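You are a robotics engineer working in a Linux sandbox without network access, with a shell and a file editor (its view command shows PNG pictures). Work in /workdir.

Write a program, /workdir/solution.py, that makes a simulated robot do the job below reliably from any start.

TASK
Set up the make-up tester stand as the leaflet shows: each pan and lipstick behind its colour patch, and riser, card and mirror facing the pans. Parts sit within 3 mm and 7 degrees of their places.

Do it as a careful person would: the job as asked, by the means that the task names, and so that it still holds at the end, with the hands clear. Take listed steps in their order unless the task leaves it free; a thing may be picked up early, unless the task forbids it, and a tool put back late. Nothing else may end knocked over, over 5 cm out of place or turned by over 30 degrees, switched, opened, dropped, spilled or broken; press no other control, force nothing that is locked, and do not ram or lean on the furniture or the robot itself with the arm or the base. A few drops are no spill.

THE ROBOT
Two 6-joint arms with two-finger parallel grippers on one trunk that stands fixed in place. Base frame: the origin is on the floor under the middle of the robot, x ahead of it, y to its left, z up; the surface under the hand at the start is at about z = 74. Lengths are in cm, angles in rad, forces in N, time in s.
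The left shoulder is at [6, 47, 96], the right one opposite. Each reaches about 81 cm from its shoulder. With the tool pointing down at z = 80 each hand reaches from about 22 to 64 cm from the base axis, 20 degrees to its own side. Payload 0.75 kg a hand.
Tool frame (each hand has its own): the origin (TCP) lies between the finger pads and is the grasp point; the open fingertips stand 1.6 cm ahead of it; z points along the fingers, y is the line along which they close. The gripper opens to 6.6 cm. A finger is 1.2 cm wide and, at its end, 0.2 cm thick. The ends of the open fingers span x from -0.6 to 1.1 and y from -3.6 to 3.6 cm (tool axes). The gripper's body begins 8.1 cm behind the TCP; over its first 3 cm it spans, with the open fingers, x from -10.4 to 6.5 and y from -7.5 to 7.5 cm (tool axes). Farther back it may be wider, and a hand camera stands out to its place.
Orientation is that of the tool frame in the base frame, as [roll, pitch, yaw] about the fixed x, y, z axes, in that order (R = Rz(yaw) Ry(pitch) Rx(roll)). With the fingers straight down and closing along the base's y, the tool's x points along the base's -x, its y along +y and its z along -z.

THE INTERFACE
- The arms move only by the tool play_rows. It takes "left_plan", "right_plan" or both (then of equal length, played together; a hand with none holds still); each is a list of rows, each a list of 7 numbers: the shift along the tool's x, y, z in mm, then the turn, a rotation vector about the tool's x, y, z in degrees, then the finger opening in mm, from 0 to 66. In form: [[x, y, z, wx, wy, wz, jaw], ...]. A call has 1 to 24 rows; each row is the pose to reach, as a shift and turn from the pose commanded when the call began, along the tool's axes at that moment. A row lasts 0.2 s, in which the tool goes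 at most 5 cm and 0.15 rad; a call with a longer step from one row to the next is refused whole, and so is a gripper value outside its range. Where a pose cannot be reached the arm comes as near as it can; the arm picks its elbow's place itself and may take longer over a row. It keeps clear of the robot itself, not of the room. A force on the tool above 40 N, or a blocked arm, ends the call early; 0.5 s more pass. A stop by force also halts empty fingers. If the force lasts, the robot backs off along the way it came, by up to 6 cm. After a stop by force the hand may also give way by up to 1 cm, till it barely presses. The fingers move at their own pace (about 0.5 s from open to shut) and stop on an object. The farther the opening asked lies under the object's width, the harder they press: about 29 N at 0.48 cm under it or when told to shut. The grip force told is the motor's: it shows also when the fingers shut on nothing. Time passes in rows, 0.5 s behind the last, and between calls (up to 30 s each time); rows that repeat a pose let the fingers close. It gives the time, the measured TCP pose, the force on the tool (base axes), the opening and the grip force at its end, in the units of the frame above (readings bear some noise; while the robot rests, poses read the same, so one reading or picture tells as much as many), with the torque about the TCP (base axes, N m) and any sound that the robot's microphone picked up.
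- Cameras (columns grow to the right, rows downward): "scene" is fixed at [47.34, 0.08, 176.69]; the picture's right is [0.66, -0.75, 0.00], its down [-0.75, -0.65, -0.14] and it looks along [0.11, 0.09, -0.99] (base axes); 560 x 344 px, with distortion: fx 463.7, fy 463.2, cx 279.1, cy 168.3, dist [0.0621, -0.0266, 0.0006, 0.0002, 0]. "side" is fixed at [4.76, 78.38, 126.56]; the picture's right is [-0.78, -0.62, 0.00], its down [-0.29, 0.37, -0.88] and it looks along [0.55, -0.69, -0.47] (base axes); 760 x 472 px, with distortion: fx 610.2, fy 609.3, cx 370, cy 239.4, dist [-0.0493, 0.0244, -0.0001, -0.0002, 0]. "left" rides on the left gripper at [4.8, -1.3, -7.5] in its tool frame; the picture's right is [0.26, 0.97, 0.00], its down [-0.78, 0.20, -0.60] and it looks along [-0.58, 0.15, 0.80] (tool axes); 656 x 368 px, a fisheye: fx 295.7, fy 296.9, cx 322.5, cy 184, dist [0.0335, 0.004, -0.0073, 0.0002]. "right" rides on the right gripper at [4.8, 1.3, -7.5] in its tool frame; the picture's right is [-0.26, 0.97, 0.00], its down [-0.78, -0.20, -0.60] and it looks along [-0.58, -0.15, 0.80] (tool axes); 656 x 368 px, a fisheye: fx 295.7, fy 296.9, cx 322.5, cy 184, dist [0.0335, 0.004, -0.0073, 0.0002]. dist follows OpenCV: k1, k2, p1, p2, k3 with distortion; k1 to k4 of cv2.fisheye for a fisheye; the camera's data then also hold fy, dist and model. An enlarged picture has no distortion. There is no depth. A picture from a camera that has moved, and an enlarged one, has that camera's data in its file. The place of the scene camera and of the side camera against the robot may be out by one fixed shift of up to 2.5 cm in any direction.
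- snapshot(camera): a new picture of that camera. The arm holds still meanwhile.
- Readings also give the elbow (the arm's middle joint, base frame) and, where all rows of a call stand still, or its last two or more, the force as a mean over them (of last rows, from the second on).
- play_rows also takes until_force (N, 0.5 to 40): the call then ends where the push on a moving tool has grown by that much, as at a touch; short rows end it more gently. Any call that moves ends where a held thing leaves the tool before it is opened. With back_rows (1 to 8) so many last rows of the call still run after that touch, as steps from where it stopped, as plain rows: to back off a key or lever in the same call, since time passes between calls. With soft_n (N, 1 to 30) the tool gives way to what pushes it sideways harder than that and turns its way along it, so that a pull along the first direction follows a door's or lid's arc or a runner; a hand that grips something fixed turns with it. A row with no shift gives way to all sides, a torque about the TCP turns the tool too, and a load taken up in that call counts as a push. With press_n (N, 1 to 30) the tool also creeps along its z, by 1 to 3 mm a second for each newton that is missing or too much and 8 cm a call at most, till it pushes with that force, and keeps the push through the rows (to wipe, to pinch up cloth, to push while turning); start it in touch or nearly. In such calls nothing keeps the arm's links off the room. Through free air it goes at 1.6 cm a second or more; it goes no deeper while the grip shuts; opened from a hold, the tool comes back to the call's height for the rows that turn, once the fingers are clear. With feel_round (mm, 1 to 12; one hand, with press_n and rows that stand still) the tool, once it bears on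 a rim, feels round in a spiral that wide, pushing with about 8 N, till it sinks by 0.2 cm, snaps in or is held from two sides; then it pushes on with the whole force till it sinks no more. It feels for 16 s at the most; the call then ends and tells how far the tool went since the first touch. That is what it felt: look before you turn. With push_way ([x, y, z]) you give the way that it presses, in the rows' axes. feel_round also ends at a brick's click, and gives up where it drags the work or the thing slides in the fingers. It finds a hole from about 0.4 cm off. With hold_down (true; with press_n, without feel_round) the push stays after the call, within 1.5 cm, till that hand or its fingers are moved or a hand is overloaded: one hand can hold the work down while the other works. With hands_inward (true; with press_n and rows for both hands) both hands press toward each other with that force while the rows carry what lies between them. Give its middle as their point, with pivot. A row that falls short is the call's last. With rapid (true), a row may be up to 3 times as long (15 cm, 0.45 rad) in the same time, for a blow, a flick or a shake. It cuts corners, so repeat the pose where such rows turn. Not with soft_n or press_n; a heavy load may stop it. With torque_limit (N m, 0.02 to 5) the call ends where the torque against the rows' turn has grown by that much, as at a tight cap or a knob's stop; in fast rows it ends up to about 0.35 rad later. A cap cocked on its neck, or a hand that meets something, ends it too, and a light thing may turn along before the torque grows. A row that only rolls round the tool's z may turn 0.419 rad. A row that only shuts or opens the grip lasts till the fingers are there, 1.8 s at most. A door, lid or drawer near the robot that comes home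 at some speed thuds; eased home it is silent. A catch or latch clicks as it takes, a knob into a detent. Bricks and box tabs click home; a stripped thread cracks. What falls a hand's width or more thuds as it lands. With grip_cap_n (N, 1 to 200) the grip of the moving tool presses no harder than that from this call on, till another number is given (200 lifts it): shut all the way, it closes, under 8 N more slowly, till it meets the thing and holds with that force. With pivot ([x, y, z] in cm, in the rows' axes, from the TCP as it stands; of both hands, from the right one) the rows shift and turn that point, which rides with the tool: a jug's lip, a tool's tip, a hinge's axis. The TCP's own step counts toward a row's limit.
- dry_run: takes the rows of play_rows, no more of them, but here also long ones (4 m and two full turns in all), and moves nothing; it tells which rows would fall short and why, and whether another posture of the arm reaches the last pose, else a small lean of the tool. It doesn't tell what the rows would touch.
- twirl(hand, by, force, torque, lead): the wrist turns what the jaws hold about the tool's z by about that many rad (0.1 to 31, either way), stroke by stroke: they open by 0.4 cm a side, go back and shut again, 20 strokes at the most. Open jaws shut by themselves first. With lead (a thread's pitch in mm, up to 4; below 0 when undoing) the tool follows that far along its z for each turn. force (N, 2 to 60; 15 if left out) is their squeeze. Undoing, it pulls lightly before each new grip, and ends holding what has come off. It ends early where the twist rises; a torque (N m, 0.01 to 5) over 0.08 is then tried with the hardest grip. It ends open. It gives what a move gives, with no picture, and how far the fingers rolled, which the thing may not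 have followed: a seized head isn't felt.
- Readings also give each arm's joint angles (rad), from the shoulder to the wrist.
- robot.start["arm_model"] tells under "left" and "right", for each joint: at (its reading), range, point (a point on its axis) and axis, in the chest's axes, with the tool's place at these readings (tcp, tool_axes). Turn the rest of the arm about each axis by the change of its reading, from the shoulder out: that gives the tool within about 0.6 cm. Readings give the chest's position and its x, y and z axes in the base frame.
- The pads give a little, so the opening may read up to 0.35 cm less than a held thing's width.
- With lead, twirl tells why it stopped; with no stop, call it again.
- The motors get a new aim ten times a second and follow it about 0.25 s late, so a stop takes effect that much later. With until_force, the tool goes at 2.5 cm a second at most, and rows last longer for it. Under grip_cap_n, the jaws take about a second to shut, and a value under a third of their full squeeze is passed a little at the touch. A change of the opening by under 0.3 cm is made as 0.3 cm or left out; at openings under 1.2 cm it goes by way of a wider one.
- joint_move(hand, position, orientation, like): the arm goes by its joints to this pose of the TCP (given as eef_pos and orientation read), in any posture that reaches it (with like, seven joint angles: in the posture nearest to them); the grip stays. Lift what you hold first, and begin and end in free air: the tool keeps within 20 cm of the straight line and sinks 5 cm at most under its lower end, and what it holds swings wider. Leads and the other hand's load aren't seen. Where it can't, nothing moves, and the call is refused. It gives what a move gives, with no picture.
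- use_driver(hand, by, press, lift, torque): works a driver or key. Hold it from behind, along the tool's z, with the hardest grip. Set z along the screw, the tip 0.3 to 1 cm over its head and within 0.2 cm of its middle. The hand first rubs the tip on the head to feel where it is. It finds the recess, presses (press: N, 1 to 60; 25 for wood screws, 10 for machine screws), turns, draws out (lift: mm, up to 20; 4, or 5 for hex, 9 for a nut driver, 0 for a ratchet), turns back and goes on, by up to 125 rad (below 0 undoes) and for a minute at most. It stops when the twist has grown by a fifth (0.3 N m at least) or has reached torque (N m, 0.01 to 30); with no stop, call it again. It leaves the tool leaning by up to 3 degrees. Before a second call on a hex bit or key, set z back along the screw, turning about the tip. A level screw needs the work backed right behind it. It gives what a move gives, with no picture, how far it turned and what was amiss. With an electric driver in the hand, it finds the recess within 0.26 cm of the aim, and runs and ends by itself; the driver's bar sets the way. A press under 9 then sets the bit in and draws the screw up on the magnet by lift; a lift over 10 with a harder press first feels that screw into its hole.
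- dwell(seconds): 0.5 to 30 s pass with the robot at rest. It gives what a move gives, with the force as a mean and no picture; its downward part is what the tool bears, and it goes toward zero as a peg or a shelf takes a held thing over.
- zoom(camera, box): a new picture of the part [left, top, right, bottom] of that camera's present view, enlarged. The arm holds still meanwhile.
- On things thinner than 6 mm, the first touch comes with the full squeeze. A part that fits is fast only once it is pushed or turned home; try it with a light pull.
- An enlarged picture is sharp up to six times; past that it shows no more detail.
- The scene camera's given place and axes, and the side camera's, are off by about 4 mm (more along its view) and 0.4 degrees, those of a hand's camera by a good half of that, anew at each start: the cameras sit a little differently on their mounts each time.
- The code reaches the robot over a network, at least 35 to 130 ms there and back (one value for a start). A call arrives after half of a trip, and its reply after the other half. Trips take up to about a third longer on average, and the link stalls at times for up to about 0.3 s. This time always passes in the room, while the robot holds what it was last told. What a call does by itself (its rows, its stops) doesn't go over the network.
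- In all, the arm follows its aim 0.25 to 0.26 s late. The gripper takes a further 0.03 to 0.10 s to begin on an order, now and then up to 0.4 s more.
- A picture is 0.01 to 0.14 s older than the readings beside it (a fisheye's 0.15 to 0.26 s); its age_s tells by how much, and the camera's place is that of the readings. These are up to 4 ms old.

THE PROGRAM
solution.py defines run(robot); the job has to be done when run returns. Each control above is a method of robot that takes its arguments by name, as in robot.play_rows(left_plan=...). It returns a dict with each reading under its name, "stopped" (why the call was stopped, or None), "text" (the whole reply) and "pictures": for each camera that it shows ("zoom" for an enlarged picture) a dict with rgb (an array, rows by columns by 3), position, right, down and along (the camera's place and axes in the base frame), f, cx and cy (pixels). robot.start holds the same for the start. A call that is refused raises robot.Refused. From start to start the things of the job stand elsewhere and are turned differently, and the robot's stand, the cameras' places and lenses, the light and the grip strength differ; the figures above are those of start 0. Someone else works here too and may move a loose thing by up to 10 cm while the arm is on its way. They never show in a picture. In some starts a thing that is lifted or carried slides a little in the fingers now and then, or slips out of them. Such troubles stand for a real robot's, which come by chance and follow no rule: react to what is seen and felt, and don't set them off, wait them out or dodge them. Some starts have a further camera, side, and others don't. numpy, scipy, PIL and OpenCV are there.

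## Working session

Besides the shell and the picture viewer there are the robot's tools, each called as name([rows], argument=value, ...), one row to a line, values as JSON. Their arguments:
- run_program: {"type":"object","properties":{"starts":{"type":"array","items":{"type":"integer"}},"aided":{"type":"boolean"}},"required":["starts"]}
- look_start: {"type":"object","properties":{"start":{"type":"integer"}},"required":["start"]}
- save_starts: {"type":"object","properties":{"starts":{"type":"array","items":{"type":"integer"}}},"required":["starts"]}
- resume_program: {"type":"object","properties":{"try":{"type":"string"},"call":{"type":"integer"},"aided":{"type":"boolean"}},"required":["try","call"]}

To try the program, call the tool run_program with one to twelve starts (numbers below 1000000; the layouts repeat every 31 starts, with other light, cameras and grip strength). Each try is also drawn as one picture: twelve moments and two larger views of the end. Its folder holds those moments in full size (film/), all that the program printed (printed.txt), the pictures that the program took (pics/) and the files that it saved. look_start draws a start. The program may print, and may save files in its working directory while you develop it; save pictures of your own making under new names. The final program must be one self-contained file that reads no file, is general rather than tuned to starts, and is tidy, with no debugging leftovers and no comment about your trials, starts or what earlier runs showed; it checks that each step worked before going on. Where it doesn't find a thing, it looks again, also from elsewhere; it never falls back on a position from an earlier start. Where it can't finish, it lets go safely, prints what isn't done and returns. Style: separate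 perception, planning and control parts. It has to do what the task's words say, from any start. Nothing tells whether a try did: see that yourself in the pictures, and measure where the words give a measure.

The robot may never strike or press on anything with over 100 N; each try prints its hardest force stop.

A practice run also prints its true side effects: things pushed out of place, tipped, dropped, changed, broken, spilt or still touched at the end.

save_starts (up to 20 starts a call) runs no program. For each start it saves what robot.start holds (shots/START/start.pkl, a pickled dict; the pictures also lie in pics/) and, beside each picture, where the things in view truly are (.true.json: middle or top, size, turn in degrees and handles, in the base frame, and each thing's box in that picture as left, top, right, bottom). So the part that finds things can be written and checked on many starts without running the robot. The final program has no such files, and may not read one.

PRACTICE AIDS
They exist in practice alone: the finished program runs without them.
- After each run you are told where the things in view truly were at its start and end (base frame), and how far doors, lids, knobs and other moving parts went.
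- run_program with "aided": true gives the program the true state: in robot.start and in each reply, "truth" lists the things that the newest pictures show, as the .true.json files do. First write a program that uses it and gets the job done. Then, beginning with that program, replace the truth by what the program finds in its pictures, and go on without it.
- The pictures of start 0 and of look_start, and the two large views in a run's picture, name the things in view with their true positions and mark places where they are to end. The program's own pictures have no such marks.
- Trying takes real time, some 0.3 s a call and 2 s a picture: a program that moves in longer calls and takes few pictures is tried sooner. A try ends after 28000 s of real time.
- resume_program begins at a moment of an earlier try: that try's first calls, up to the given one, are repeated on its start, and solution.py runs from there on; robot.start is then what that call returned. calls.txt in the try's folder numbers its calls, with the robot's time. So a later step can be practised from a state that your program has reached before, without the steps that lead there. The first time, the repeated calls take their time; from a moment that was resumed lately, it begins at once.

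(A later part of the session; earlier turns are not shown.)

```bash
cd /workdir; cat src/p30_vision.py src/p35_survey.py src/p38_look.py
```

```text
# ---------------------------------------------------------------------------
# Perception: pictures, and fitting known shapes to their edges
# ---------------------------------------------------------------------------

PALETTE = np.array([rgb for rgb, _, _ in COLOURS.values()], np.float32)
SHADES = np.array([shades for _, *shades in COLOURS.values()], np.float32)
GLOSSY = np.isin(list(COLOURS), [colour for _, row in PAN_ROWS for colour in row] + list(LIPSTICK_ROW))
CREASELESS = np.isin(list(COLOURS), ['black', 'brass'])
PALE = np.isin(list(COLOURS), ['white', 'shade'])


def colour_misfit(pixels, colour, glint=0.0):
    """How unlike each pixel is to any shade of the colour with this index, whitened by glint; about 1 at the limit."""
    rgb, shades = (1 - glint) * PALETTE[colour] + glint, np.maximum(SHADES[colour], 0.5 * bool(glint))
    shade = np.clip((pixels * rgb).sum(-1) / (rgb * rgb).sum(-1), shades[..., 0], shades[..., 1])
    return length(pixels - shade[..., None] * rgb) / (0.025 + 0.07 * length(pixels))


def likeness(pixels, colour):
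    return 1 / (1 + (colour_misfit(pixels, colour) / 1.3) ** 4)


def balance(rgb):
    """The gains that give the table its known colour or, if too little of it shows, make white things white."""
    pixels = cv2.blur(rgb.astype(np.float32), (5, 5))[::3, ::3].reshape(-1, 3)
    red, green, blue = pixels.T
    table = (green > 1.22 * red) & (blue > 1.17 * red) & (green > 35) & (np.abs(green - blue) < 0.16 * green)
    if table.mean() < 0.04:
        return 1 / np.maximum(np.median(pixels[pixels.min(1) >= np.percentile(pixels.min(1), 70)], axis=0), 1)
    lit = pixels[table & (green >= np.percentile(green[table], 30))]
    return PALETTE[COLOUR_INDEX['table']] / np.median(lit, axis=0)


def camera_pose(picture):
    axes = np.column_stack([picture['right'], picture['down'], picture['along']])
    return rigid(Rotation.from_matrix(axes).as_matrix(), picture['position'])


def box_around(picture, points):
    """The part of a camera's plain picture that holds the points, which are given in the camera's axes."""
    slant = np.arctan2(length(points[:, :2]), points[:, 2])
    radius = slant if picture.get('model') == 'fisheye' else np.tan(slant)
    pixels = unit(points[:, :2]) * radius[:, None] * picture['f'] + (picture['cx'], picture['cy'])
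    size = np.array(picture['rgb'].shape[1::-1])
    return [*np.clip(pixels.min(0), 0, size - 40).astype(int).tolist(), *np.clip(pixels.max(0), 40, size).astype(int).tolist()]


class View:
    """An enlarged picture, free of distortion; pose leads from the camera's axes to the world's."""

    def __init__(self, picture):
        self.pose = camera_pose(picture)
        self.focal, self.centre = picture['f'], np.array([picture['cx'], picture['cy']])
        self.size = np.array(picture['rgb'].shape[1::-1])
        self.image = cv2.GaussianBlur((picture['rgb'] * balance(picture['rgb'])).astype(np.float32), (0, 0), 1.0)
        self.maps, self.mapped = np.zeros((len(COLOURS), *(self.size[::-1] + 1) // 2 + 2), np.float32), set()

    def lens(self, points):
        """Pixels of points given in the camera's axes."""
        return points[..., :2] / np.maximum(points[..., 2:], 1e-3) * self.focal + self.centre

    def pixels(self, points):
        return self.lens(carry(inverse(self.pose), points))

    def shows(self, pixels, margin=3):
        return ((pixels >= margin) & (pixels < self.size - margin)).all(-1)

    def resolves(self, points, size):
        """Whether a thing of this radius at each of the points is near enough to be told from others."""
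        return self.focal / length(points - self.pose[:3, 3]) > (5.4 if size < 10 else 2)

    def sample(self, pixels):
        """The colours at an array of pixels."""
        flat = pixels.reshape(-1, 2).astype(np.float32)
        padded = np.resize(flat, (len(flat) // 1024 + 1, 1024, 2)) if len(flat) else np.zeros((1, 1, 2), np.float32)
        values = cv2.remap(self.image, padded, None, cv2.INTER_LINEAR, borderMode=cv2.BORDER_REPLICATE)
        return values.reshape(-1, 3)[:len(flat)].reshape(*pixels.shape[:-1], 3)

    def has(self, points, colour):
        """How well the picture has the colour with this index at each of the points, from 0 to 1."""
        for one in set(np.ravel(colour)) - self.mapped:
            self.maps[one, 1:-1, 1:-1] = likeness(self.image[::2, ::2], one)
            self.mapped.add(one)
        cells = np.clip(self.pixels(points) / 2 + 1.5, 0, np.array(self.maps.shape[:0:-1]) - 1).astype(int)
        return self.maps[colour, cells[..., 1], cells[..., 0]]


def cast(origin, rays, bodies):
    """Depth and colour of what each ray meets among bodies, which lists (shape, pose)."""
    depth, colour = np.full(len(rays), np.inf), np.full(len(rays), -1)
    for shape, pose in bodies:
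        hit, its_colour = shape.first_hit(carry(inverse(pose), origin), rays @ pose[:3, :3])
        nearer = hit < depth
        depth[nearer], colour[nearer] = hit[nearer], its_colour[nearer]
    return depth, colour


@dataclass
class Outline:
    """The points of a shape's edges that a view should show, in the shape's own axes."""
    points: np.ndarray
    outward: np.ndarray
    ways: np.ndarray
    inner: np.ndarray
    outer: np.ndarray


def visible_outline(view, shape, pose, others):
    """The shape's silhouette, the borders of its marks, and the creases between its lit tops and its darker sides."""
    eye = carry(inverse(pose), view.pose[:3, 3])
    sight = unit(shape.edge_points - eye)
    first, second = (sight * shape.first).sum(1), (sight * shape.second).sum(1)
    printed, rise = shape.outer >= 0, (shape.first - shape.second) @ pose[2, :3]
    crease = ~printed & (np.maximum(first, second) < -0.2) & (np.abs(rise) > 0.8) & ~CREASELESS[shape.inner]
    away = np.where(crease[:, None], np.sign(rise)[:, None] * (shape.second - shape.first),
                    shape.second + ~printed[:, None] * shape.first)
    chosen = np.where(printed, first < -0.15, crease | (first * second < 0))
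    chosen &= view.shows(view.pixels(carry(pose, shape.edge_points)))
    chosen &= np.abs((sight * shape.edge_ways).sum(1)) < 0.95
    points, ways, sight = shape.edge_points[chosen], shape.edge_ways[chosen], sight[chosen]
    outward = unit(np.cross(ways, sight))
    outward *= np.sign((outward * away[chosen]).sum(1))[:, None]
    reach = length(points - eye)
    rays = [unit(sight + side * outward * 1.5 / view.focal) @ pose[:3, :3].T for side in (0, 1, -1)]
    depth, colour = cast(view.pose[:3, 3], np.vstack(rays), [(shape, pose), *others])
    depth, colour = depth.reshape(3, -1), colour.reshape(3, -1)
    inner, outer = np.where(colour[2] < 0, shape.inner[chosen], colour[2]), colour[1]
    keep = (depth[0] > reach - 0.06) & (depth[1:] > reach * (1 - 10 / view.focal) - 0.3).all(0)
    keep &= crease[chosen] | (inner != outer)
    return Outline(points[keep], outward[keep], ways[keep], inner[keep], outer[keep])


def find_edges(view, outline, pose, search):
    """Looks across the outline for the step from its inner to its outer colour.

    Gives the pixels found, the normals there and a weight from 0 to 1 for each.
    """
    start, ahead, beside = (view.pixels(carry(pose, outline.points + 0.01 * step))
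                            for step in (0, outline.ways, outline.outward))
    way = unit(ahead - start)
    normal = way[:, ::-1] * (1, -1)
    normal *= np.sign((normal * (beside - start)).sum(1))[:, None]
    steps = np.arange(-search - 4, search + 5)
    line = start[:, None] + steps[:, None] * normal[:, None]
    profile = np.mean([view.sample(line + side * way[:, None]) for side in (-1.5, 0, 1.5)], axis=0)
    inside = (profile[:, :-8] + profile[:, 1:-7] + profile[:, 2:-6]) / 3
    outside = (profile[:, 8:] + profile[:, 7:-1] + profile[:, 6:-2]) / 3
    step = outside - inside
    slope = ((profile[:, 5:-3] - profile[:, 3:-5]) * unit(step)).sum(-1)
    inner, outer = outline.inner[:, None], outline.outer[:, None]
    fits_inner, fits_outer = colour_misfit(inside, inner), colour_misfit(outside, outer)
    glinting = 0.6 + np.minimum(colour_misfit(inside, inner, 0.45), colour_misfit(inside, inner, 0.85))
    fits_inner = np.where(GLOSSY[inner] & ~PALE[outer], np.minimum(fits_inner, glinting), fits_inner)
    contrast = length(step) / (0.1 + 0.1 * length(inside + outside))
    sameness = np.where(inner == outer, 15 * (length(outside) / (length(inside) + 0.01) - 0.82),
                        3 * (fits_inner - colour_misfit(outside, inner)) + 1.5)
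    score = (np.minimum(contrast, 1) / (1 + (fits_inner / 1.6) ** 4) / (1 + np.exp(np.clip(sameness, -30, 30)))
             * np.where(outer >= 0, 0.35 + 0.65 / (1 + (fits_outer / 1.6) ** 4), 0.6))
    peak = np.zeros_like(slope, bool)
    peak[:, 1:-1] = (slope[:, 1:-1] >= slope[:, :-2]) & (slope[:, 1:-1] > slope[:, 2:])
    score *= peak * view.shows(line[:, 4:-4])
    best = np.argmax(score * np.exp(-0.5 * (steps[4:-4] / search) ** 2), axis=1).clip(1, 2 * search - 1)
    rows = np.arange(len(best))
    before, at, after = (slope[rows, best + side] for side in (-1, 0, 1))
    fraction = np.clip(0.5 * (before - after) / np.minimum(before - 2 * at + after, -1e-6), -0.5, 0.5)
    return start + (steps[4:-4][best] + fraction)[:, None] * normal, normal, score[rows, best]


def filling(view, shape, pose, others):
    """The share of a shape that the view should show, and how well the picture has its colours there."""
    points, eye = carry(pose, shape.fillers), view.pose[:3, 3]
    rays = unit(points - eye)
    depth, colour = cast(eye, rays, [(shape, pose)])
    seen = view.shows(view.pixels(points)) & (cast(eye, rays, others)[0] > depth)
    plain = seen & (colour != COLOUR_INDEX['glass'])
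    return seen.mean(), view.has(points[plain], colour[plain]).sum() / max(plain.sum(), 1)


def print_match(view, shape, pose, others):
    """How much more the shape's marks look like print than like their ground, from -1 to 1; 0 if none shows."""
    eye, votes = view.pose[:3, 3], []
    for mark in shape.marks:
        points = carry(pose, 0.5 * mark.points + 0.5 * mark.points.mean(0))
        rays = unit(points - eye)
        seen = (rays @ pose[:3, :3] @ mark.normal < -0.25) & (cast(eye, rays, others)[0] > length(points - eye))
        votes += list(seen * (view.has(points, COLOUR_INDEX[mark.colour]) - view.has(points, COLOUR_INDEX[mark.ground])))
    return np.mean(votes)


def spread(x=0.0, y=0.0, z=0.0, rx=0.0, ry=0.0, rz=0.0):
    """How far a pose may be off: columns of shifts (cm) and turns (given in degrees)."""
    sizes = np.r_[x, y, z, np.radians([rx, ry, rz])]
    return np.diag(sizes)[:, sizes > 0]


def moved_spread(columns, frame):
    """A spread given in the axes of frame, in the axes in which frame itself is given."""
    turn = frame[:3, :3] @ columns[3:]
    return np.vstack([frame[:3, :3] @ columns[:3] + np.cross(frame[:3, 3], turn.T).T, turn])


@dataclass
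class Fit:
    """A shape's pose, free within spread (its own axes), and how well the pictures bear it out.

    Of the seen points of its outline, share lie on a matching edge. Of its body, shown should be in
    the pictures; fill tells how well the colour matches there.
    """
    shape: Shape
    pose: np.ndarray
    spread: np.ndarray = field(default_factory=spread)
    seen: int = 0
    share: float = 0.0
    shown: float = 0.0
    fill: float = 0.0

    @property
    def in_view(self):
        return self.shown > 0.55 or self.shown > 0.3 and self.seen > 250

    @property
    def convincing(self):
        return self.seen >= 40 and self.share > 0.56 and self.fill > 0.55

    @property
    def gone(self):
        return self.seen >= 40 and self.share < 0.3 and self.share + self.fill < 0.5

    @property
    def good(self):
        return self.seen >= 20 and self.fill > 0.25 and self.share > min(0.45, 0.68 - 0.45 * self.fill)


def fit_shapes(views, fits, others=(), riders=(), camera_spread=None, searches=(10, 6, 3, 3)):
    """Moves the shapes, and the first view's camera within camera_spread (its own axes), onto the pictures' edges.

    others are bodies that stand in the world, riders are bodies given in that camera's axes.
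    Gives how far the camera went along the columns of camera_spread, and the covariance of that.
    """
    def around(fit):
        return [*others, *((shape, views[0].pose @ pose) for shape, pose in riders),
                *((other.shape, other.pose) for other in fits if other is not fit)]

    spreads = [spread() if camera_spread is None else camera_spread, *(fit.spread for fit in fits)]
    bounds = np.cumsum([0, *(columns.shape[1] for columns in spreads)])
    slots = [slice(*pair) for pair in zip(bounds, bounds[1:])]
    origins, state = [views[0].pose, *(fit.pose for fit in fits)], np.zeros(bounds[-1])
    for search in searches:
        found = []
        for view, (index, fit) in itertools.product(views, enumerate(fits, 1)):
            outline = visible_outline(view, fit.shape, fit.pose, around(fit))
            found.append((view, index, fit, outline.points, *find_edges(view, outline, fit.pose, search)))
        for tolerance in np.geomspace(0.8 * search, max(0.3 * search, 0.8), 4):
            information, pull, matches = np.eye(len(state)), -state, [[] for _ in spreads]
            for view, index, fit, points, pixels, normal, weight in found:
                to_camera = inverse(view.pose) @ fit.pose
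                seen = carry(to_camera, points)
                miss = ((pixels - view.lens(seen)) * normal).sum(1)
                slope = np.column_stack([normal, -(normal * seen[:, :2]).sum(1) / seen[:, 2]]) * view.focal / seen[:, 2:]
                own_slope = slope @ to_camera[:3, :3]
                jacobian = np.zeros((len(points), len(state)))
                if view is views[0]:
                    jacobian[:, slots[0]] = -np.hstack([slope, np.cross(seen, slope)]) @ spreads[0]
                jacobian[:, slots[index]] = np.hstack([own_slope, np.cross(points, own_slope)]) @ spreads[index]
                trust = weight / (1 + (miss / tolerance) ** 2) ** 2 / (1.2 * tolerance) ** 2
                information += jacobian.T @ (trust[:, None] * jacobian)
                pull += jacobian.T @ (trust * miss)
                matches[index].extend((weight > 0.2) & (np.abs(miss) < 1.6))
            state += np.linalg.solve(information, pull)
            for moving, origin, columns, slot in zip((views[0], *fits), origins, spreads, slots):
                moving.pose = origin @ twist(columns @ state[slot])
    for fit, matched in zip(fits, matches[1:]):
        shown, fill = np.transpose([filling(view, fit.shape, fit.pose, around(fit)) for view in views])
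        fit.seen, fit.share = len(matched), sum(matched) / max(len(matched), 1)
        fit.shown, fit.fill = shown.max(), np.average(fill, weights=shown + 1e-6)
    return state[slots[0]], np.linalg.inv(information)[slots[0], slots[0]]


WORK_AREA = np.array([(x, y, z) for x in (24, 84) for y in (-36, 60) for z in (TABLE_Z, TABLE_Z + 8)])


def ring_round(footprint, count=32):
    """Points on the table a little way round a footprint, and the outward direction at each."""
    rim = ConvexHull(np.vstack([footprint + step for step in circle(0.7, 8)]))
    rim = rim.points[np.r_[rim.vertices, rim.vertices[0]]]
    along = np.r_[0, np.cumsum(length(np.diff(rim, axis=0)))]
    ring = np.column_stack([np.interp(np.linspace(0, along[-1], count + 1), along, column) for column in (*rim.T, 0 * along)])
    return (ring[1:] + ring[:-1]) / 2, np.cross(unit(np.diff(ring, axis=0)), (0, 0, 1))


def guesses(view, shape, rest, yaws, others):
    """The poses on the table, in the attitude rest, at which the picture best shows the shape's colours with table around."""
    rest = shifted(*-carry(rest, shape.solids[0].points.mean(0))[:2]) @ rest
    footprint, fillers, eye = carry(rest, shape.solids[0].points), carry(rest, shape.fillers[:40]), view.pose[:3, 3]
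    size, (ring, outward) = length(footprint[:, :2]).max(), ring_round(footprint[:, :2])
    frames = [turned('z', yaw) for yaw in yaws]
    far_eye = -60 * view.pose[:3, :3] @ unit(np.r_[view.size / 2 - view.centre, view.focal]) + (0, 0, 30)
    colours = np.array([cast(far_eye, unit(carry(frame, fillers) - far_eye), [(shape, frame @ rest)])[1] for frame in frames])

    step = 0.5 if size < 3 else 1.0
    grid = np.mgrid[WORK_AREA[0, 0]:WORK_AREA[-1, 0]:step, WORK_AREA[0, 1]:WORK_AREA[-1, 1]:step].reshape(2, -1).T
    places = np.column_stack([grid, np.full(len(grid), TABLE_Z)])
    places = places[view.resolves(places, size)]
    chief = np.flatnonzero(np.bincount(colours.ravel()) > 0.1 * colours.size)
    likely = np.zeros(len(places), bool)
    for height in np.percentile(fillers[:, 2], (40,) if size < 3 else (15, 50, 90)):
        points = places + (0, 0, height)
        coloured = np.flatnonzero(np.max([view.has(points, colour) for colour in chief], axis=0) > 0.4)
        likely[coloured] |= cast(eye, unit(points[coloured] - eye), others)[0] > length(points[coloured] - eye)
    places, scores, poses = places[likely], [], []
    edges = np.random.default_rng(0).choice(np.flatnonzero(shape.outer < 0), 100)
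    first, second = (normals[edges] @ rest[:3, :3].T for normals in (shape.first, shape.second))
    halo = carry(rest, shape.edge_points[edges]) + 0.5 * (first + second)
    for frame, expected in zip(frames, colours):
        toward = unit(eye - places) @ frame[:3, :3]
        facing, rim = toward @ outward.T > -0.1, (toward @ first.T) * (toward @ second.T) < 0
        bare = view.has(places[:, None] + carry(frame, ring), COLOUR_INDEX['table'])
        spill = view.has(places[:, None] + carry(frame, halo), np.bincount(expected).argmax())
        scores.append(view.has(places[:, None] + carry(frame, fillers), expected).mean(1) ** 2
                      * (0.3 + (bare * facing).sum(1) / facing.sum(1)) * (1 - (spill * rim).sum(1) / (rim.sum(1) + 1)) ** 2)
    scores = np.array(scores)
    while len(poses) < 4 + size ** 2 / 20 and scores.max(initial=0) > 0.06:
        turn, place = np.unravel_index(np.argmax(scores), scores.shape)
        poses.append(shifted(*places[place]) @ frames[turn] @ rest)
        scores[np.ix_(np.abs(wrapped(yaws - yaws[turn])) < (95 if size < 3 else 25), length(places - places[place]) < 1.2 + 0.08 * size)] = 0
    return poses


def stands_free(view, fit, others):
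    """Whether the picture shows the bare table round the foot of a fitted shape."""
    outline = visible_outline(view, fit.shape, fit.pose, others)
    points = carry(fit.pose, outline.points + 0.6 * outline.outward)
    low = (points[:, 2] < TABLE_Z + 3.2) & (outline.outer == COLOUR_INDEX['table'])
    return view.has(points[low], COLOUR_INDEX['table']).sum() > 0.6 * low.sum()


def merit(fit):
    return fit.fill * (fit.share - 0.35) * fit.seen ** 0.3


def search(view, scene, thing, riders=(), camera_spread=None):
    """The best fit of a thing, with all that sits in it, anywhere on the table that the view shows; or None.

    With camera_spread the view's pose is refined along with it.
    """
    def tried(pose):
        fit, view.pose = Fit(shape, pose, moved_spread(spread(1.5, 1.5, rz=15), rigid(pose[:3, :3].T))), start
        fit_shapes([view], [fit], [TABLE, *bodies], riders, camera_spread,
                   (12, 7, 4, 3) if shape.radius < 5 else (24, 14, 8, 4, 3))
        return fit, view.pose

    shape, bodies, start = scene.assembly(thing), scene.bodies([thing, *scene.load(thing)]), view.pose
    hiding = [*bodies, *((rider, start @ pose) for rider, pose in riders)]
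    found = [tried(pose) for pose in guesses(view, shape, np.eye(4), thing.yaws, hiding)]
    best = max((fit for fit, _ in found), key=merit, default=None)
    if best and shape.radius > 7 and 0.35 < best.share < 0.85:
        found += [tried(best.pose @ shifted(x=slide * shape.radius)) for slide in (-0.45, -0.3, -0.15, 0.15, 0.3, 0.45)]
    for fit, view.pose in sorted(found, key=lambda entry: -merit(entry[0])):
        if fit.convincing and fit.in_view and stands_free(view, fit, [TABLE, *hiding]) \
                and all(gap_between(shape, fit.pose, *body) > -0.4 for body in bodies):
            return fit
    view.pose = start
    return None


def search_all(view, scene, riders=()):
    """Notes every missing thing that the view shows: the larger first, and among equals the most convincing."""
    for size in sorted({round(thing.shape.radius) for thing in scene.missing}, reverse=True):
        fits = {thing: fit for thing in scene.missing
                if round(thing.shape.radius) == size and (fit := search(view, scene, thing, riders))}
        for thing in sorted(fits, key=lambda thing: -merit(fits[thing])):
            clashes = any(gap_between(thing.shape, fits[thing].pose, *body) < -0.4 for body in scene.bodies())
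            fit = search(view, scene, thing, riders) if clashes else fits[thing]
            if fit:
                scene.settle(thing, fit.pose)


def mount_from_fingers(picture, told_tool, opening):
    """The pose of a hand's camera in the axes of its fingers, from their outline in its picture."""
    view = View(picture)
    view.pose = inverse(told_tool) @ view.pose
    fit_shapes([view], [Fit(finger_shape(opening), np.eye(4))], camera_spread=spread(0.2, 0.2, 0.3, 0.2, 0.2, 0.2),
               searches=(16, 10, 6, 3, 3))
    return view.pose


def riders_of(arm):
    """The arm's hand and load in the axes of its camera."""
    to_camera = inverse(arm.pose @ arm.mount)
    return [(shape, to_camera @ pose) for shape, pose in arm.bodies()]


def camera_play(arm):
    return moved_spread(arm.calibration.spread(), inverse(arm.mount))


def in_sight(view, thing):
    points = carry(inverse(view.pose) @ thing.pose, thing.shape.fillers)
    return (view.shows(view.lens(points)) & (points[:, 2] > 1)).any()


def anchor(view, arm, scene):
    """Finds the base in the arm's view, however far off the arm's readings are, and calibrates the arm on it."""
    base = scene.base
    fit = search(view, scene, base, riders_of(arm), camera_play(arm))
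    if fit is None:
        return False
    if base.pose is None:
        scene.settle(base, fit.pose)
    if abs(wrapped(yaw_of(fit.pose) - yaw_of(base.pose))) > 90:
        base.put(base.pose @ turned('z', 180))
    arm.calibration.learn_pose(base.pose @ inverse(fit.pose) @ view.pose @ inverse(arm.mount))
    view.pose = arm.pose @ arm.mount
    return True


def align(view, arm, scene, others=(), searches=(14, 8, 4, 3)):
    """Brings the arm's calibration and all standing things in its view up to date; gives the fit of each."""
    fits = {thing: Fit(thing.shape, thing.expected, thing.spread) for thing in scene.standing() if in_sight(view, thing)}
    steps, covariance = fit_shapes([view], list(fits.values()), [TABLE, *others], riders_of(arm), camera_play(arm), searches)
    base = fits.get(scene.base)
    if any(fit.good for fit in fits.values()) and not (base and base.seen > 80 and not base.good):
        arm.calibration.learn(steps, covariance, view.pose @ inverse(arm.mount))
        for thing, fit in fits.items():
            if fit.good:
                thing.put(fit.pose, thing.parent)
                thing.doubt = min(thing.doubt, 0.3)
    view.pose = arm.pose @ arm.mount
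    for thing, fit in fits.items():
        if thing.parent is None and fit.in_view and view.resolves(fit.pose[:3, 3], thing.shape.radius):
            thing.confirmed |= fit.convincing
            if fit.gone or not thing.confirmed:
                thing.lose()
    return fits


def check_fronts(view, scene, things, others):
    """Gathers evidence on which way the things face that look alike from both sides but for their print."""
    for thing in things:
        if thing.shape.marks and thing in scene.standing() and not thing.done:
            around = [*scene.bodies([thing]), *others]
            thing.front_evidence += (print_match(view, thing.shape, thing.pose, around)
                                     - print_match(view, thing.shape, thing.pose @ turned('z', 180), around))
            if thing.front_evidence < -0.2:
                thing.offset, thing.front_evidence = thing.offset @ turned('z', 180), -thing.front_evidence


def fit_part(views, part, play, others):
    """Finds a part that may be off by play, given in its own axes, in views whose poses are known.

    Where it does not show there, it is sought farther off.
    """
    fits = []
    for step in (np.zeros(6), *(sign * 3.5 * column for column in play.T for sign in (1, -1))):
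        fits.append(Fit(part.shape, part.pose @ twist(step), play))
        fit_shapes(views, fits[-1:], [TABLE, *others], searches=(22, 12, 6, 3, 3))
        if fits[-1].share > max(0.42, 0.85 - 0.5 * fits[-1].fill):
            break
    fit = max(fits, key=lambda one: merit(one) + 0.1 * (one is fits[0]))
    if fit.good:
        part.put(fit.pose, part.parent)
    return fit


def play_in_fingers(part):
    """How far a held part may have slid since it was last seen, in its own axes."""
    return moved_spread(spread(0.2, 0.04, 0.2, 0.7, 3, 0.7), inverse(part.offset) @ shifted(*FINGERTIP))
```

```bash
cd /workdir; cat src/p40_kinematics.py src/p45_calibration.py src/p60_control.py
```

```text
# ---------------------------------------------------------------------------
# Kinematics
# ---------------------------------------------------------------------------

JOINTS = [0, 1, 3, 4, 5, 6]


def about_y(angle):
    cos, sin = math.cos(angle), math.sin(angle)
    return np.array([[cos, 0, sin], [0, 1, 0], [-sin, 0, cos]])


def about_z(angle):
    cos, sin = math.cos(angle), math.sin(angle)
    return np.array([[cos, -sin, 0], [sin, cos, 0], [0, 0, 1]])


class Chain:
    """An arm's links. Its joints are waist, shoulder, elbow, forearm roll, wrist bend and wrist roll."""

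    def __init__(self, model, chest):
        at = np.array(model['at'])[JOINTS]
        _, self.shoulder, elbow, _, wrist, _ = np.array(model['point'])[JOINTS] + chest
        self.side = np.sign(model['axis'][0][2])
        ahead, _, up = about_z(self.side * at[0]).T @ (elbow - self.shoulder)
        self.upper, self.crook = math.hypot(ahead, up), math.atan2(ahead, up) - at[1]
        self.forearm, self.hand = length(wrist - elbow), length(np.add(model['tcp'], chest) - wrist)
        self.limits = np.array(model['range'])[JOINTS] + (0.12, -0.12)
        self.limits[2, 0], self.limits[4, 0] = self.crook + 0.3, 0.15

    def frames(self, joints):
        """The poses of the forearm, at the wrist, and of the tool."""
        waist = about_z(self.side * joints[0])
        forearm = waist @ about_y(joints[1] + joints[2]) @ about_z(self.side * joints[3])
        tool = forearm @ about_y(joints[4]) @ about_z(self.side * joints[5])
        wrist = self.shoulder + self.upper * waist @ about_y(joints[1] + self.crook)[:, 2] + self.forearm * forearm[:, 2]
        return rigid(forearm, wrist), rigid(tool, wrist + self.hand * tool[:, 2])

    def tool(self, joints):
        return self.frames(joints)[1]

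    def jacobian(self, joints):
        """The tool's shift and turn, in its own axes, for a step of each joint."""
        back = inverse(self.tool(joints))
        return np.column_stack([six_of(back @ self.tool(joints + 1e-5 * step)) / 1e-5 for step in np.eye(6)])

    def solve(self, pose):
        """The joints that bring the tool to pose, or as near to it as the stretched arm comes."""
        x, y, z = pose[:3, 3] - self.hand * pose[:3, 2] - self.shoulder
        heading = math.atan2(y, x)
        cos = (x * x + y * y + z * z - self.upper ** 2 - self.forearm ** 2) / (2 * self.upper * self.forearm)
        bend = math.acos(min(max(cos, -1), 1))
        lean = math.atan2(math.hypot(x, y), z) - math.atan2(self.forearm * math.sin(bend),
                                                            self.upper + self.forearm * math.cos(bend))
        wrist = (about_z(heading) @ about_y(lean + bend)).T @ pose[:3, :3]
        return np.array([self.side * heading, lean - self.crook, bend + self.crook,
                         self.side * math.atan2(wrist[1, 2], wrist[0, 2]), math.acos(min(max(wrist[2, 2], -1), 1)),
                         self.side * math.atan2(wrist[2, 1], -wrist[2, 0])])

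    def room(self, joints):
        """How far the joints keep within their limits, in rad; below 0 outside them."""
        return min((joints - self.limits[:, 0]).min(), (self.limits[:, 1] - joints).min())

    def travel(self, start, end):
        """About how far the fastest point of the hand goes between two postures."""
        step = six_of(inverse(self.tool(start)) @ self.tool(end))
        return max(length(step[:3]) + 12 * length(step[3:]), 12 * np.abs(end - start).max())


class Calibration:
    """Where the tool truly is at given joint readings, as learnt from the hand's pictures.

    The state holds an offset for each joint, a shift of the whole arm, and a rest that holds near one posture only.
    """
    LASTING = np.r_[0.02, 0.012, 0.012, 0.045, 0.045, 0.045, 1.8, 1.8, 1.0]
    PASSING = np.repeat([0.13, 0.005], 3)

    def __init__(self, chain, joints):
        self.chain, self.posture = chain, joints
        self.state, self.covariance = np.zeros(15), np.diag(np.r_[self.LASTING, self.PASSING] ** 2)

    def frames(self, joints):
        forearm, tool = self.chain.frames(joints + self.state[:6])
        shift = shifted(*self.state[6:9])
        return shift @ forearm, shift @ tool @ twist(self.state[9:])

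    def solve(self, pose):
        return self.chain.solve(shifted(*-self.state[6:9]) @ pose @ inverse(twist(self.state[9:]))) - self.state[:6]

    def move_to(self, joints):
        """Forgets as much of the rest as no longer holds at these joints."""
        keep = 0.95 * math.exp(-length(joints - self.posture))
        fading = np.r_[np.ones(9), np.full(6, keep)]
        self.posture, self.state = joints, self.state * fading
        self.covariance *= np.outer(fading, fading)
        self.covariance[9:, 9:] += (1 - keep ** 2) * np.diag(self.PASSING ** 2)

    def spread(self):
        """How far the tool may be off, in its own axes."""
        shift = np.vstack([self.frames(self.posture)[1][:3, :3].T, np.zeros((3, 3))])
        slopes = np.hstack([self.chain.jacobian(self.posture + self.state[:6]), shift, np.eye(6)])
        return slopes @ np.linalg.cholesky(self.covariance)

    def learn(self, steps, covariance, tool):
        """Takes in a fit that went by steps along the columns of spread() and found the tool there."""
        root = np.linalg.cholesky(self.covariance)
        self.state, self.covariance = self.state + root @ steps, root @ covariance @ root.T
        self.state[9:] = 0
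        self.state[9:] = six_of(inverse(self.frames(self.posture)[1]) @ tool)

    def learn_pose(self, tool):
        """Takes in a rough measurement of the tool's pose."""
        sizes = np.repeat([0.3, 0.01], 3)
        slopes, miss = self.spread() / sizes[:, None], six_of(inverse(self.frames(self.posture)[1]) @ tool) / sizes
        covariance = np.linalg.inv(slopes.T @ slopes + np.eye(15))
        self.learn(covariance @ slopes.T @ miss, covariance, tool)


class DeadBand:
    """How far the aim of each soft joint has to lead it: by a sag, and by a slack toward the way it goes."""
    SAG = np.array([0, -0.022, -0.0075, 0, 0, 0])
    SLACK = np.array([0.003, 0.020, 0.0085, 0.004, 0.0055, 0.0045])
    TREMOR = np.repeat([0.04, 0.0022], 3)

    def __init__(self):
        self.slack = self.SLACK.copy()
        self.covariance = np.diag(np.r_[self.SLACK, 0.3 * self.SLACK] ** 2)

    def lead(self, ways):
        return self.SAG + ways * self.slack

    def blur(self, travel):
        """Sag and slack change with the posture."""
        self.covariance += min(travel, 1.5) * np.diag(np.r_[0.8 * self.SLACK, 0.12 * self.SLACK] ** 2)

    def learn(self, ways, shortfall, jacobian):
        """Takes in by how much the joints missed their goal; gives how far their aims truly lay behind."""
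        moved = ways != 0
        slopes = np.hstack([np.eye(6), np.diag(ways)])[moved]
        tremor = np.linalg.solve(jacobian, np.diag(self.TREMOR))[moved]
        noise = tremor @ tremor.T + np.diag((0.0005 + 0.05 * self.SLACK[moved]) ** 2)
        gain = self.covariance @ slopes.T @ np.linalg.inv(slopes @ self.covariance @ slopes.T + noise)
        change = gain @ shortfall[moved]
        self.covariance -= gain @ slopes @ self.covariance
        self.slack = np.clip(self.slack + change[6:], 0.3 * self.SLACK, 2.5 * self.SLACK)
        return change[:6]


# ---------------------------------------------------------------------------
# Control
# ---------------------------------------------------------------------------

WIDE_BOX = [100, 0, 550, 200]
STILL = 0.0005


class Trouble(Exception):
    """A step did not work out."""


def eased(count):
    share = np.arange(1, count + 1) / count
    return share - 0.6 * np.sin(2 * np.pi * share) / (2 * np.pi)


class Arm:
    """One arm with its hand and camera. aim is the posture whose pose was commanded last."""

    def __init__(self, robot, name):
        self.robot, self.name = robot, name
        self.chain = Chain(robot.start['arm_model'][name], robot.start['chest position'])
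        self.read(robot.start)
        self.calibration, self.band = Calibration(self.chain, self.joints), DeadBand()
        self.aim, self.ways, self.jaw = self.joints, np.zeros(6), 6.6
        self.load = self.grasp = None
        self.mount = mount_from_fingers(self.zoom(WIDE_BOX), self.chain.tool(self.joints), round(self.width, 1))

    def read(self, reply):
        """Takes the joints from the readings, refined by the finer reading of the tool's place."""
        joints = np.array(reply[f'{self.name}_joint angles'])[JOINTS]
        slope = self.chain.jacobian(joints)[:3]
        miss = carry(inverse(self.chain.tool(joints)), reply[f'{self.name}_eef_pos'])
        self.joints = joints + np.linalg.solve(slope.T @ slope + 400 * np.eye(6), slope.T @ miss)
        self.width = reply[f'{self.name}_gripper_width']

    @property
    def pose(self):
        return self.calibration.frames(self.joints)[1]

    def bodies(self, loaded=True):
        """The forearm, the hand and, if loaded, what it holds."""
        forearm, tool = self.calibration.frames(self.joints)
        fingers = finger_shape(round(self.grasp.width if self.load else self.width, 1))
        bodies = [(FOREARM, forearm), (palm_shape(self.chain.side), tool), (fingers, tool)]
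        return [*bodies, (self.load.shape, self.load.pose)] if self.load and loaded else bodies

    def zoom(self, box):
        return self.robot.zoom(camera=self.name, box=box)['pictures']['zoom']

    def view(self, points=None):
        """A new view from the hand's camera: a wide one, or one of these points."""
        self.calibration.move_to(self.joints)
        camera = self.pose @ self.mount
        plain = self.robot.start['pictures'][self.name]
        view = View(self.zoom(WIDE_BOX if points is None else box_around(plain, carry(inverse(camera), points))))
        view.pose = camera
        return view

    def play(self, aims, **options):
        """Commands these postures in turn."""
        postures, last = [], self.aim
        for aim in aims:
            step = six_of(inverse(self.chain.tool(last)) @ self.chain.tool(aim))
            postures += list(np.linspace(last, aim, int(max(length(step[:3]) / 4.3, length(step[3:]) / 0.13)) + 2)[1:])
            last = aim
        for first in range(0, len(postures), 24):
            batch, back = postures[first:first + 24], inverse(self.chain.tool(self.aim))
            steps = [six_of(back @ self.chain.tool(aim)) for aim in batch]
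            rows = [np.r_[10 * step[:3], np.degrees(step[3:]), 10 * self.jaw].round(4).tolist() for step in steps]
            reply = self.robot.play_rows(**{f'{self.name}_plan': rows}, **options)
            self.read(reply)
            self.aim = batch[-1]
            if reply['stopped']:
                self.aim, self.ways = self.joints, np.zeros(6)
                self.band.blur(2)
            if self.load and self.jaw == 0 and self.width < 0.4 * self.grasp.width:
                part, self.load = self.load, None
                part.lose()
                raise Trouble(f'the {part.name} slipped out of the fingers')
            if reply['stopped']:
                raise Trouble(f"the {self.name} arm was stopped: {reply['stopped']}")

    def follow(self, path, free=True):
        """Leads the joints along a path of postures. In free air it learns from where they come to rest."""
        start, last, ways, aims = self.joints, self.joints, np.zeros(6), []
        for posture in path:
            moving = np.abs(posture - last) > STILL
            ways = np.where(moving, np.sign(posture - last), ways)
            if not aims and (ways != self.ways).any():
                aims.append(last + self.band.lead(0.9 * ways))
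            last = np.where(moving, posture, last)
            aims.append(last + self.band.lead(ways))
        self.ways = ways
        self.band.blur(length(last - start))
        self.play(aims + aims[-1:])
        if free:
            self.aim = self.aim - self.band.learn(ways, last - self.joints, self.chain.jacobian(self.joints))

    def sweep(self, corners):
        """Goes through these postures at an even pace, starting and ending gently."""
        corners = np.array([self.joints, *corners])
        marks = np.cumsum([0, *(self.chain.travel(*pair) + 1e-3 for pair in zip(corners, corners[1:]))])
        at = marks[-1] * eased(int(marks[-1] / 2.5) + 3)
        self.follow(np.column_stack([np.interp(at, marks, column) for column in corners.T]))

    def glide(self, poses, pace=1.2, free=True):
        """Takes the tool through these poses in straight lines, by about pace a row."""
        path = []
        for start, end in zip([self.pose, *poses], poses):
            step = six_of(inverse(start) @ end)
            count = int((length(step[:3]) + 12 * length(step[3:])) / pace) + 2
            path += [self.calibration.solve(between(start, end, share)) for share in eased(count)]
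        self.follow(path, free)

    def straight(self, pose, pace=1.2, free=True):
        self.glide([pose], pace, free)

    def home_in(self, pose, within, tries=3, tip=FINGERTIP):
        """Takes the tool to pose and corrects till the readings have it within this distance, on the level."""
        for _ in range(tries):
            self.straight(pose)
            miss = carry(self.pose, tip) - carry(pose, tip)
            if length(miss * (1, 1, 0.4)) < within:
                break

    def set_jaw(self, opening, **options):
        self.jaw = min(opening, 6.6)
        self.play([self.aim] * 3, **options)

    def let_go(self, opening, back=STANDOFF):
        """Opens the fingers and draws them back."""
        self.load = None
        self.set_jaw(opening)
        self.straight(self.pose @ shifted(z=-back))
```

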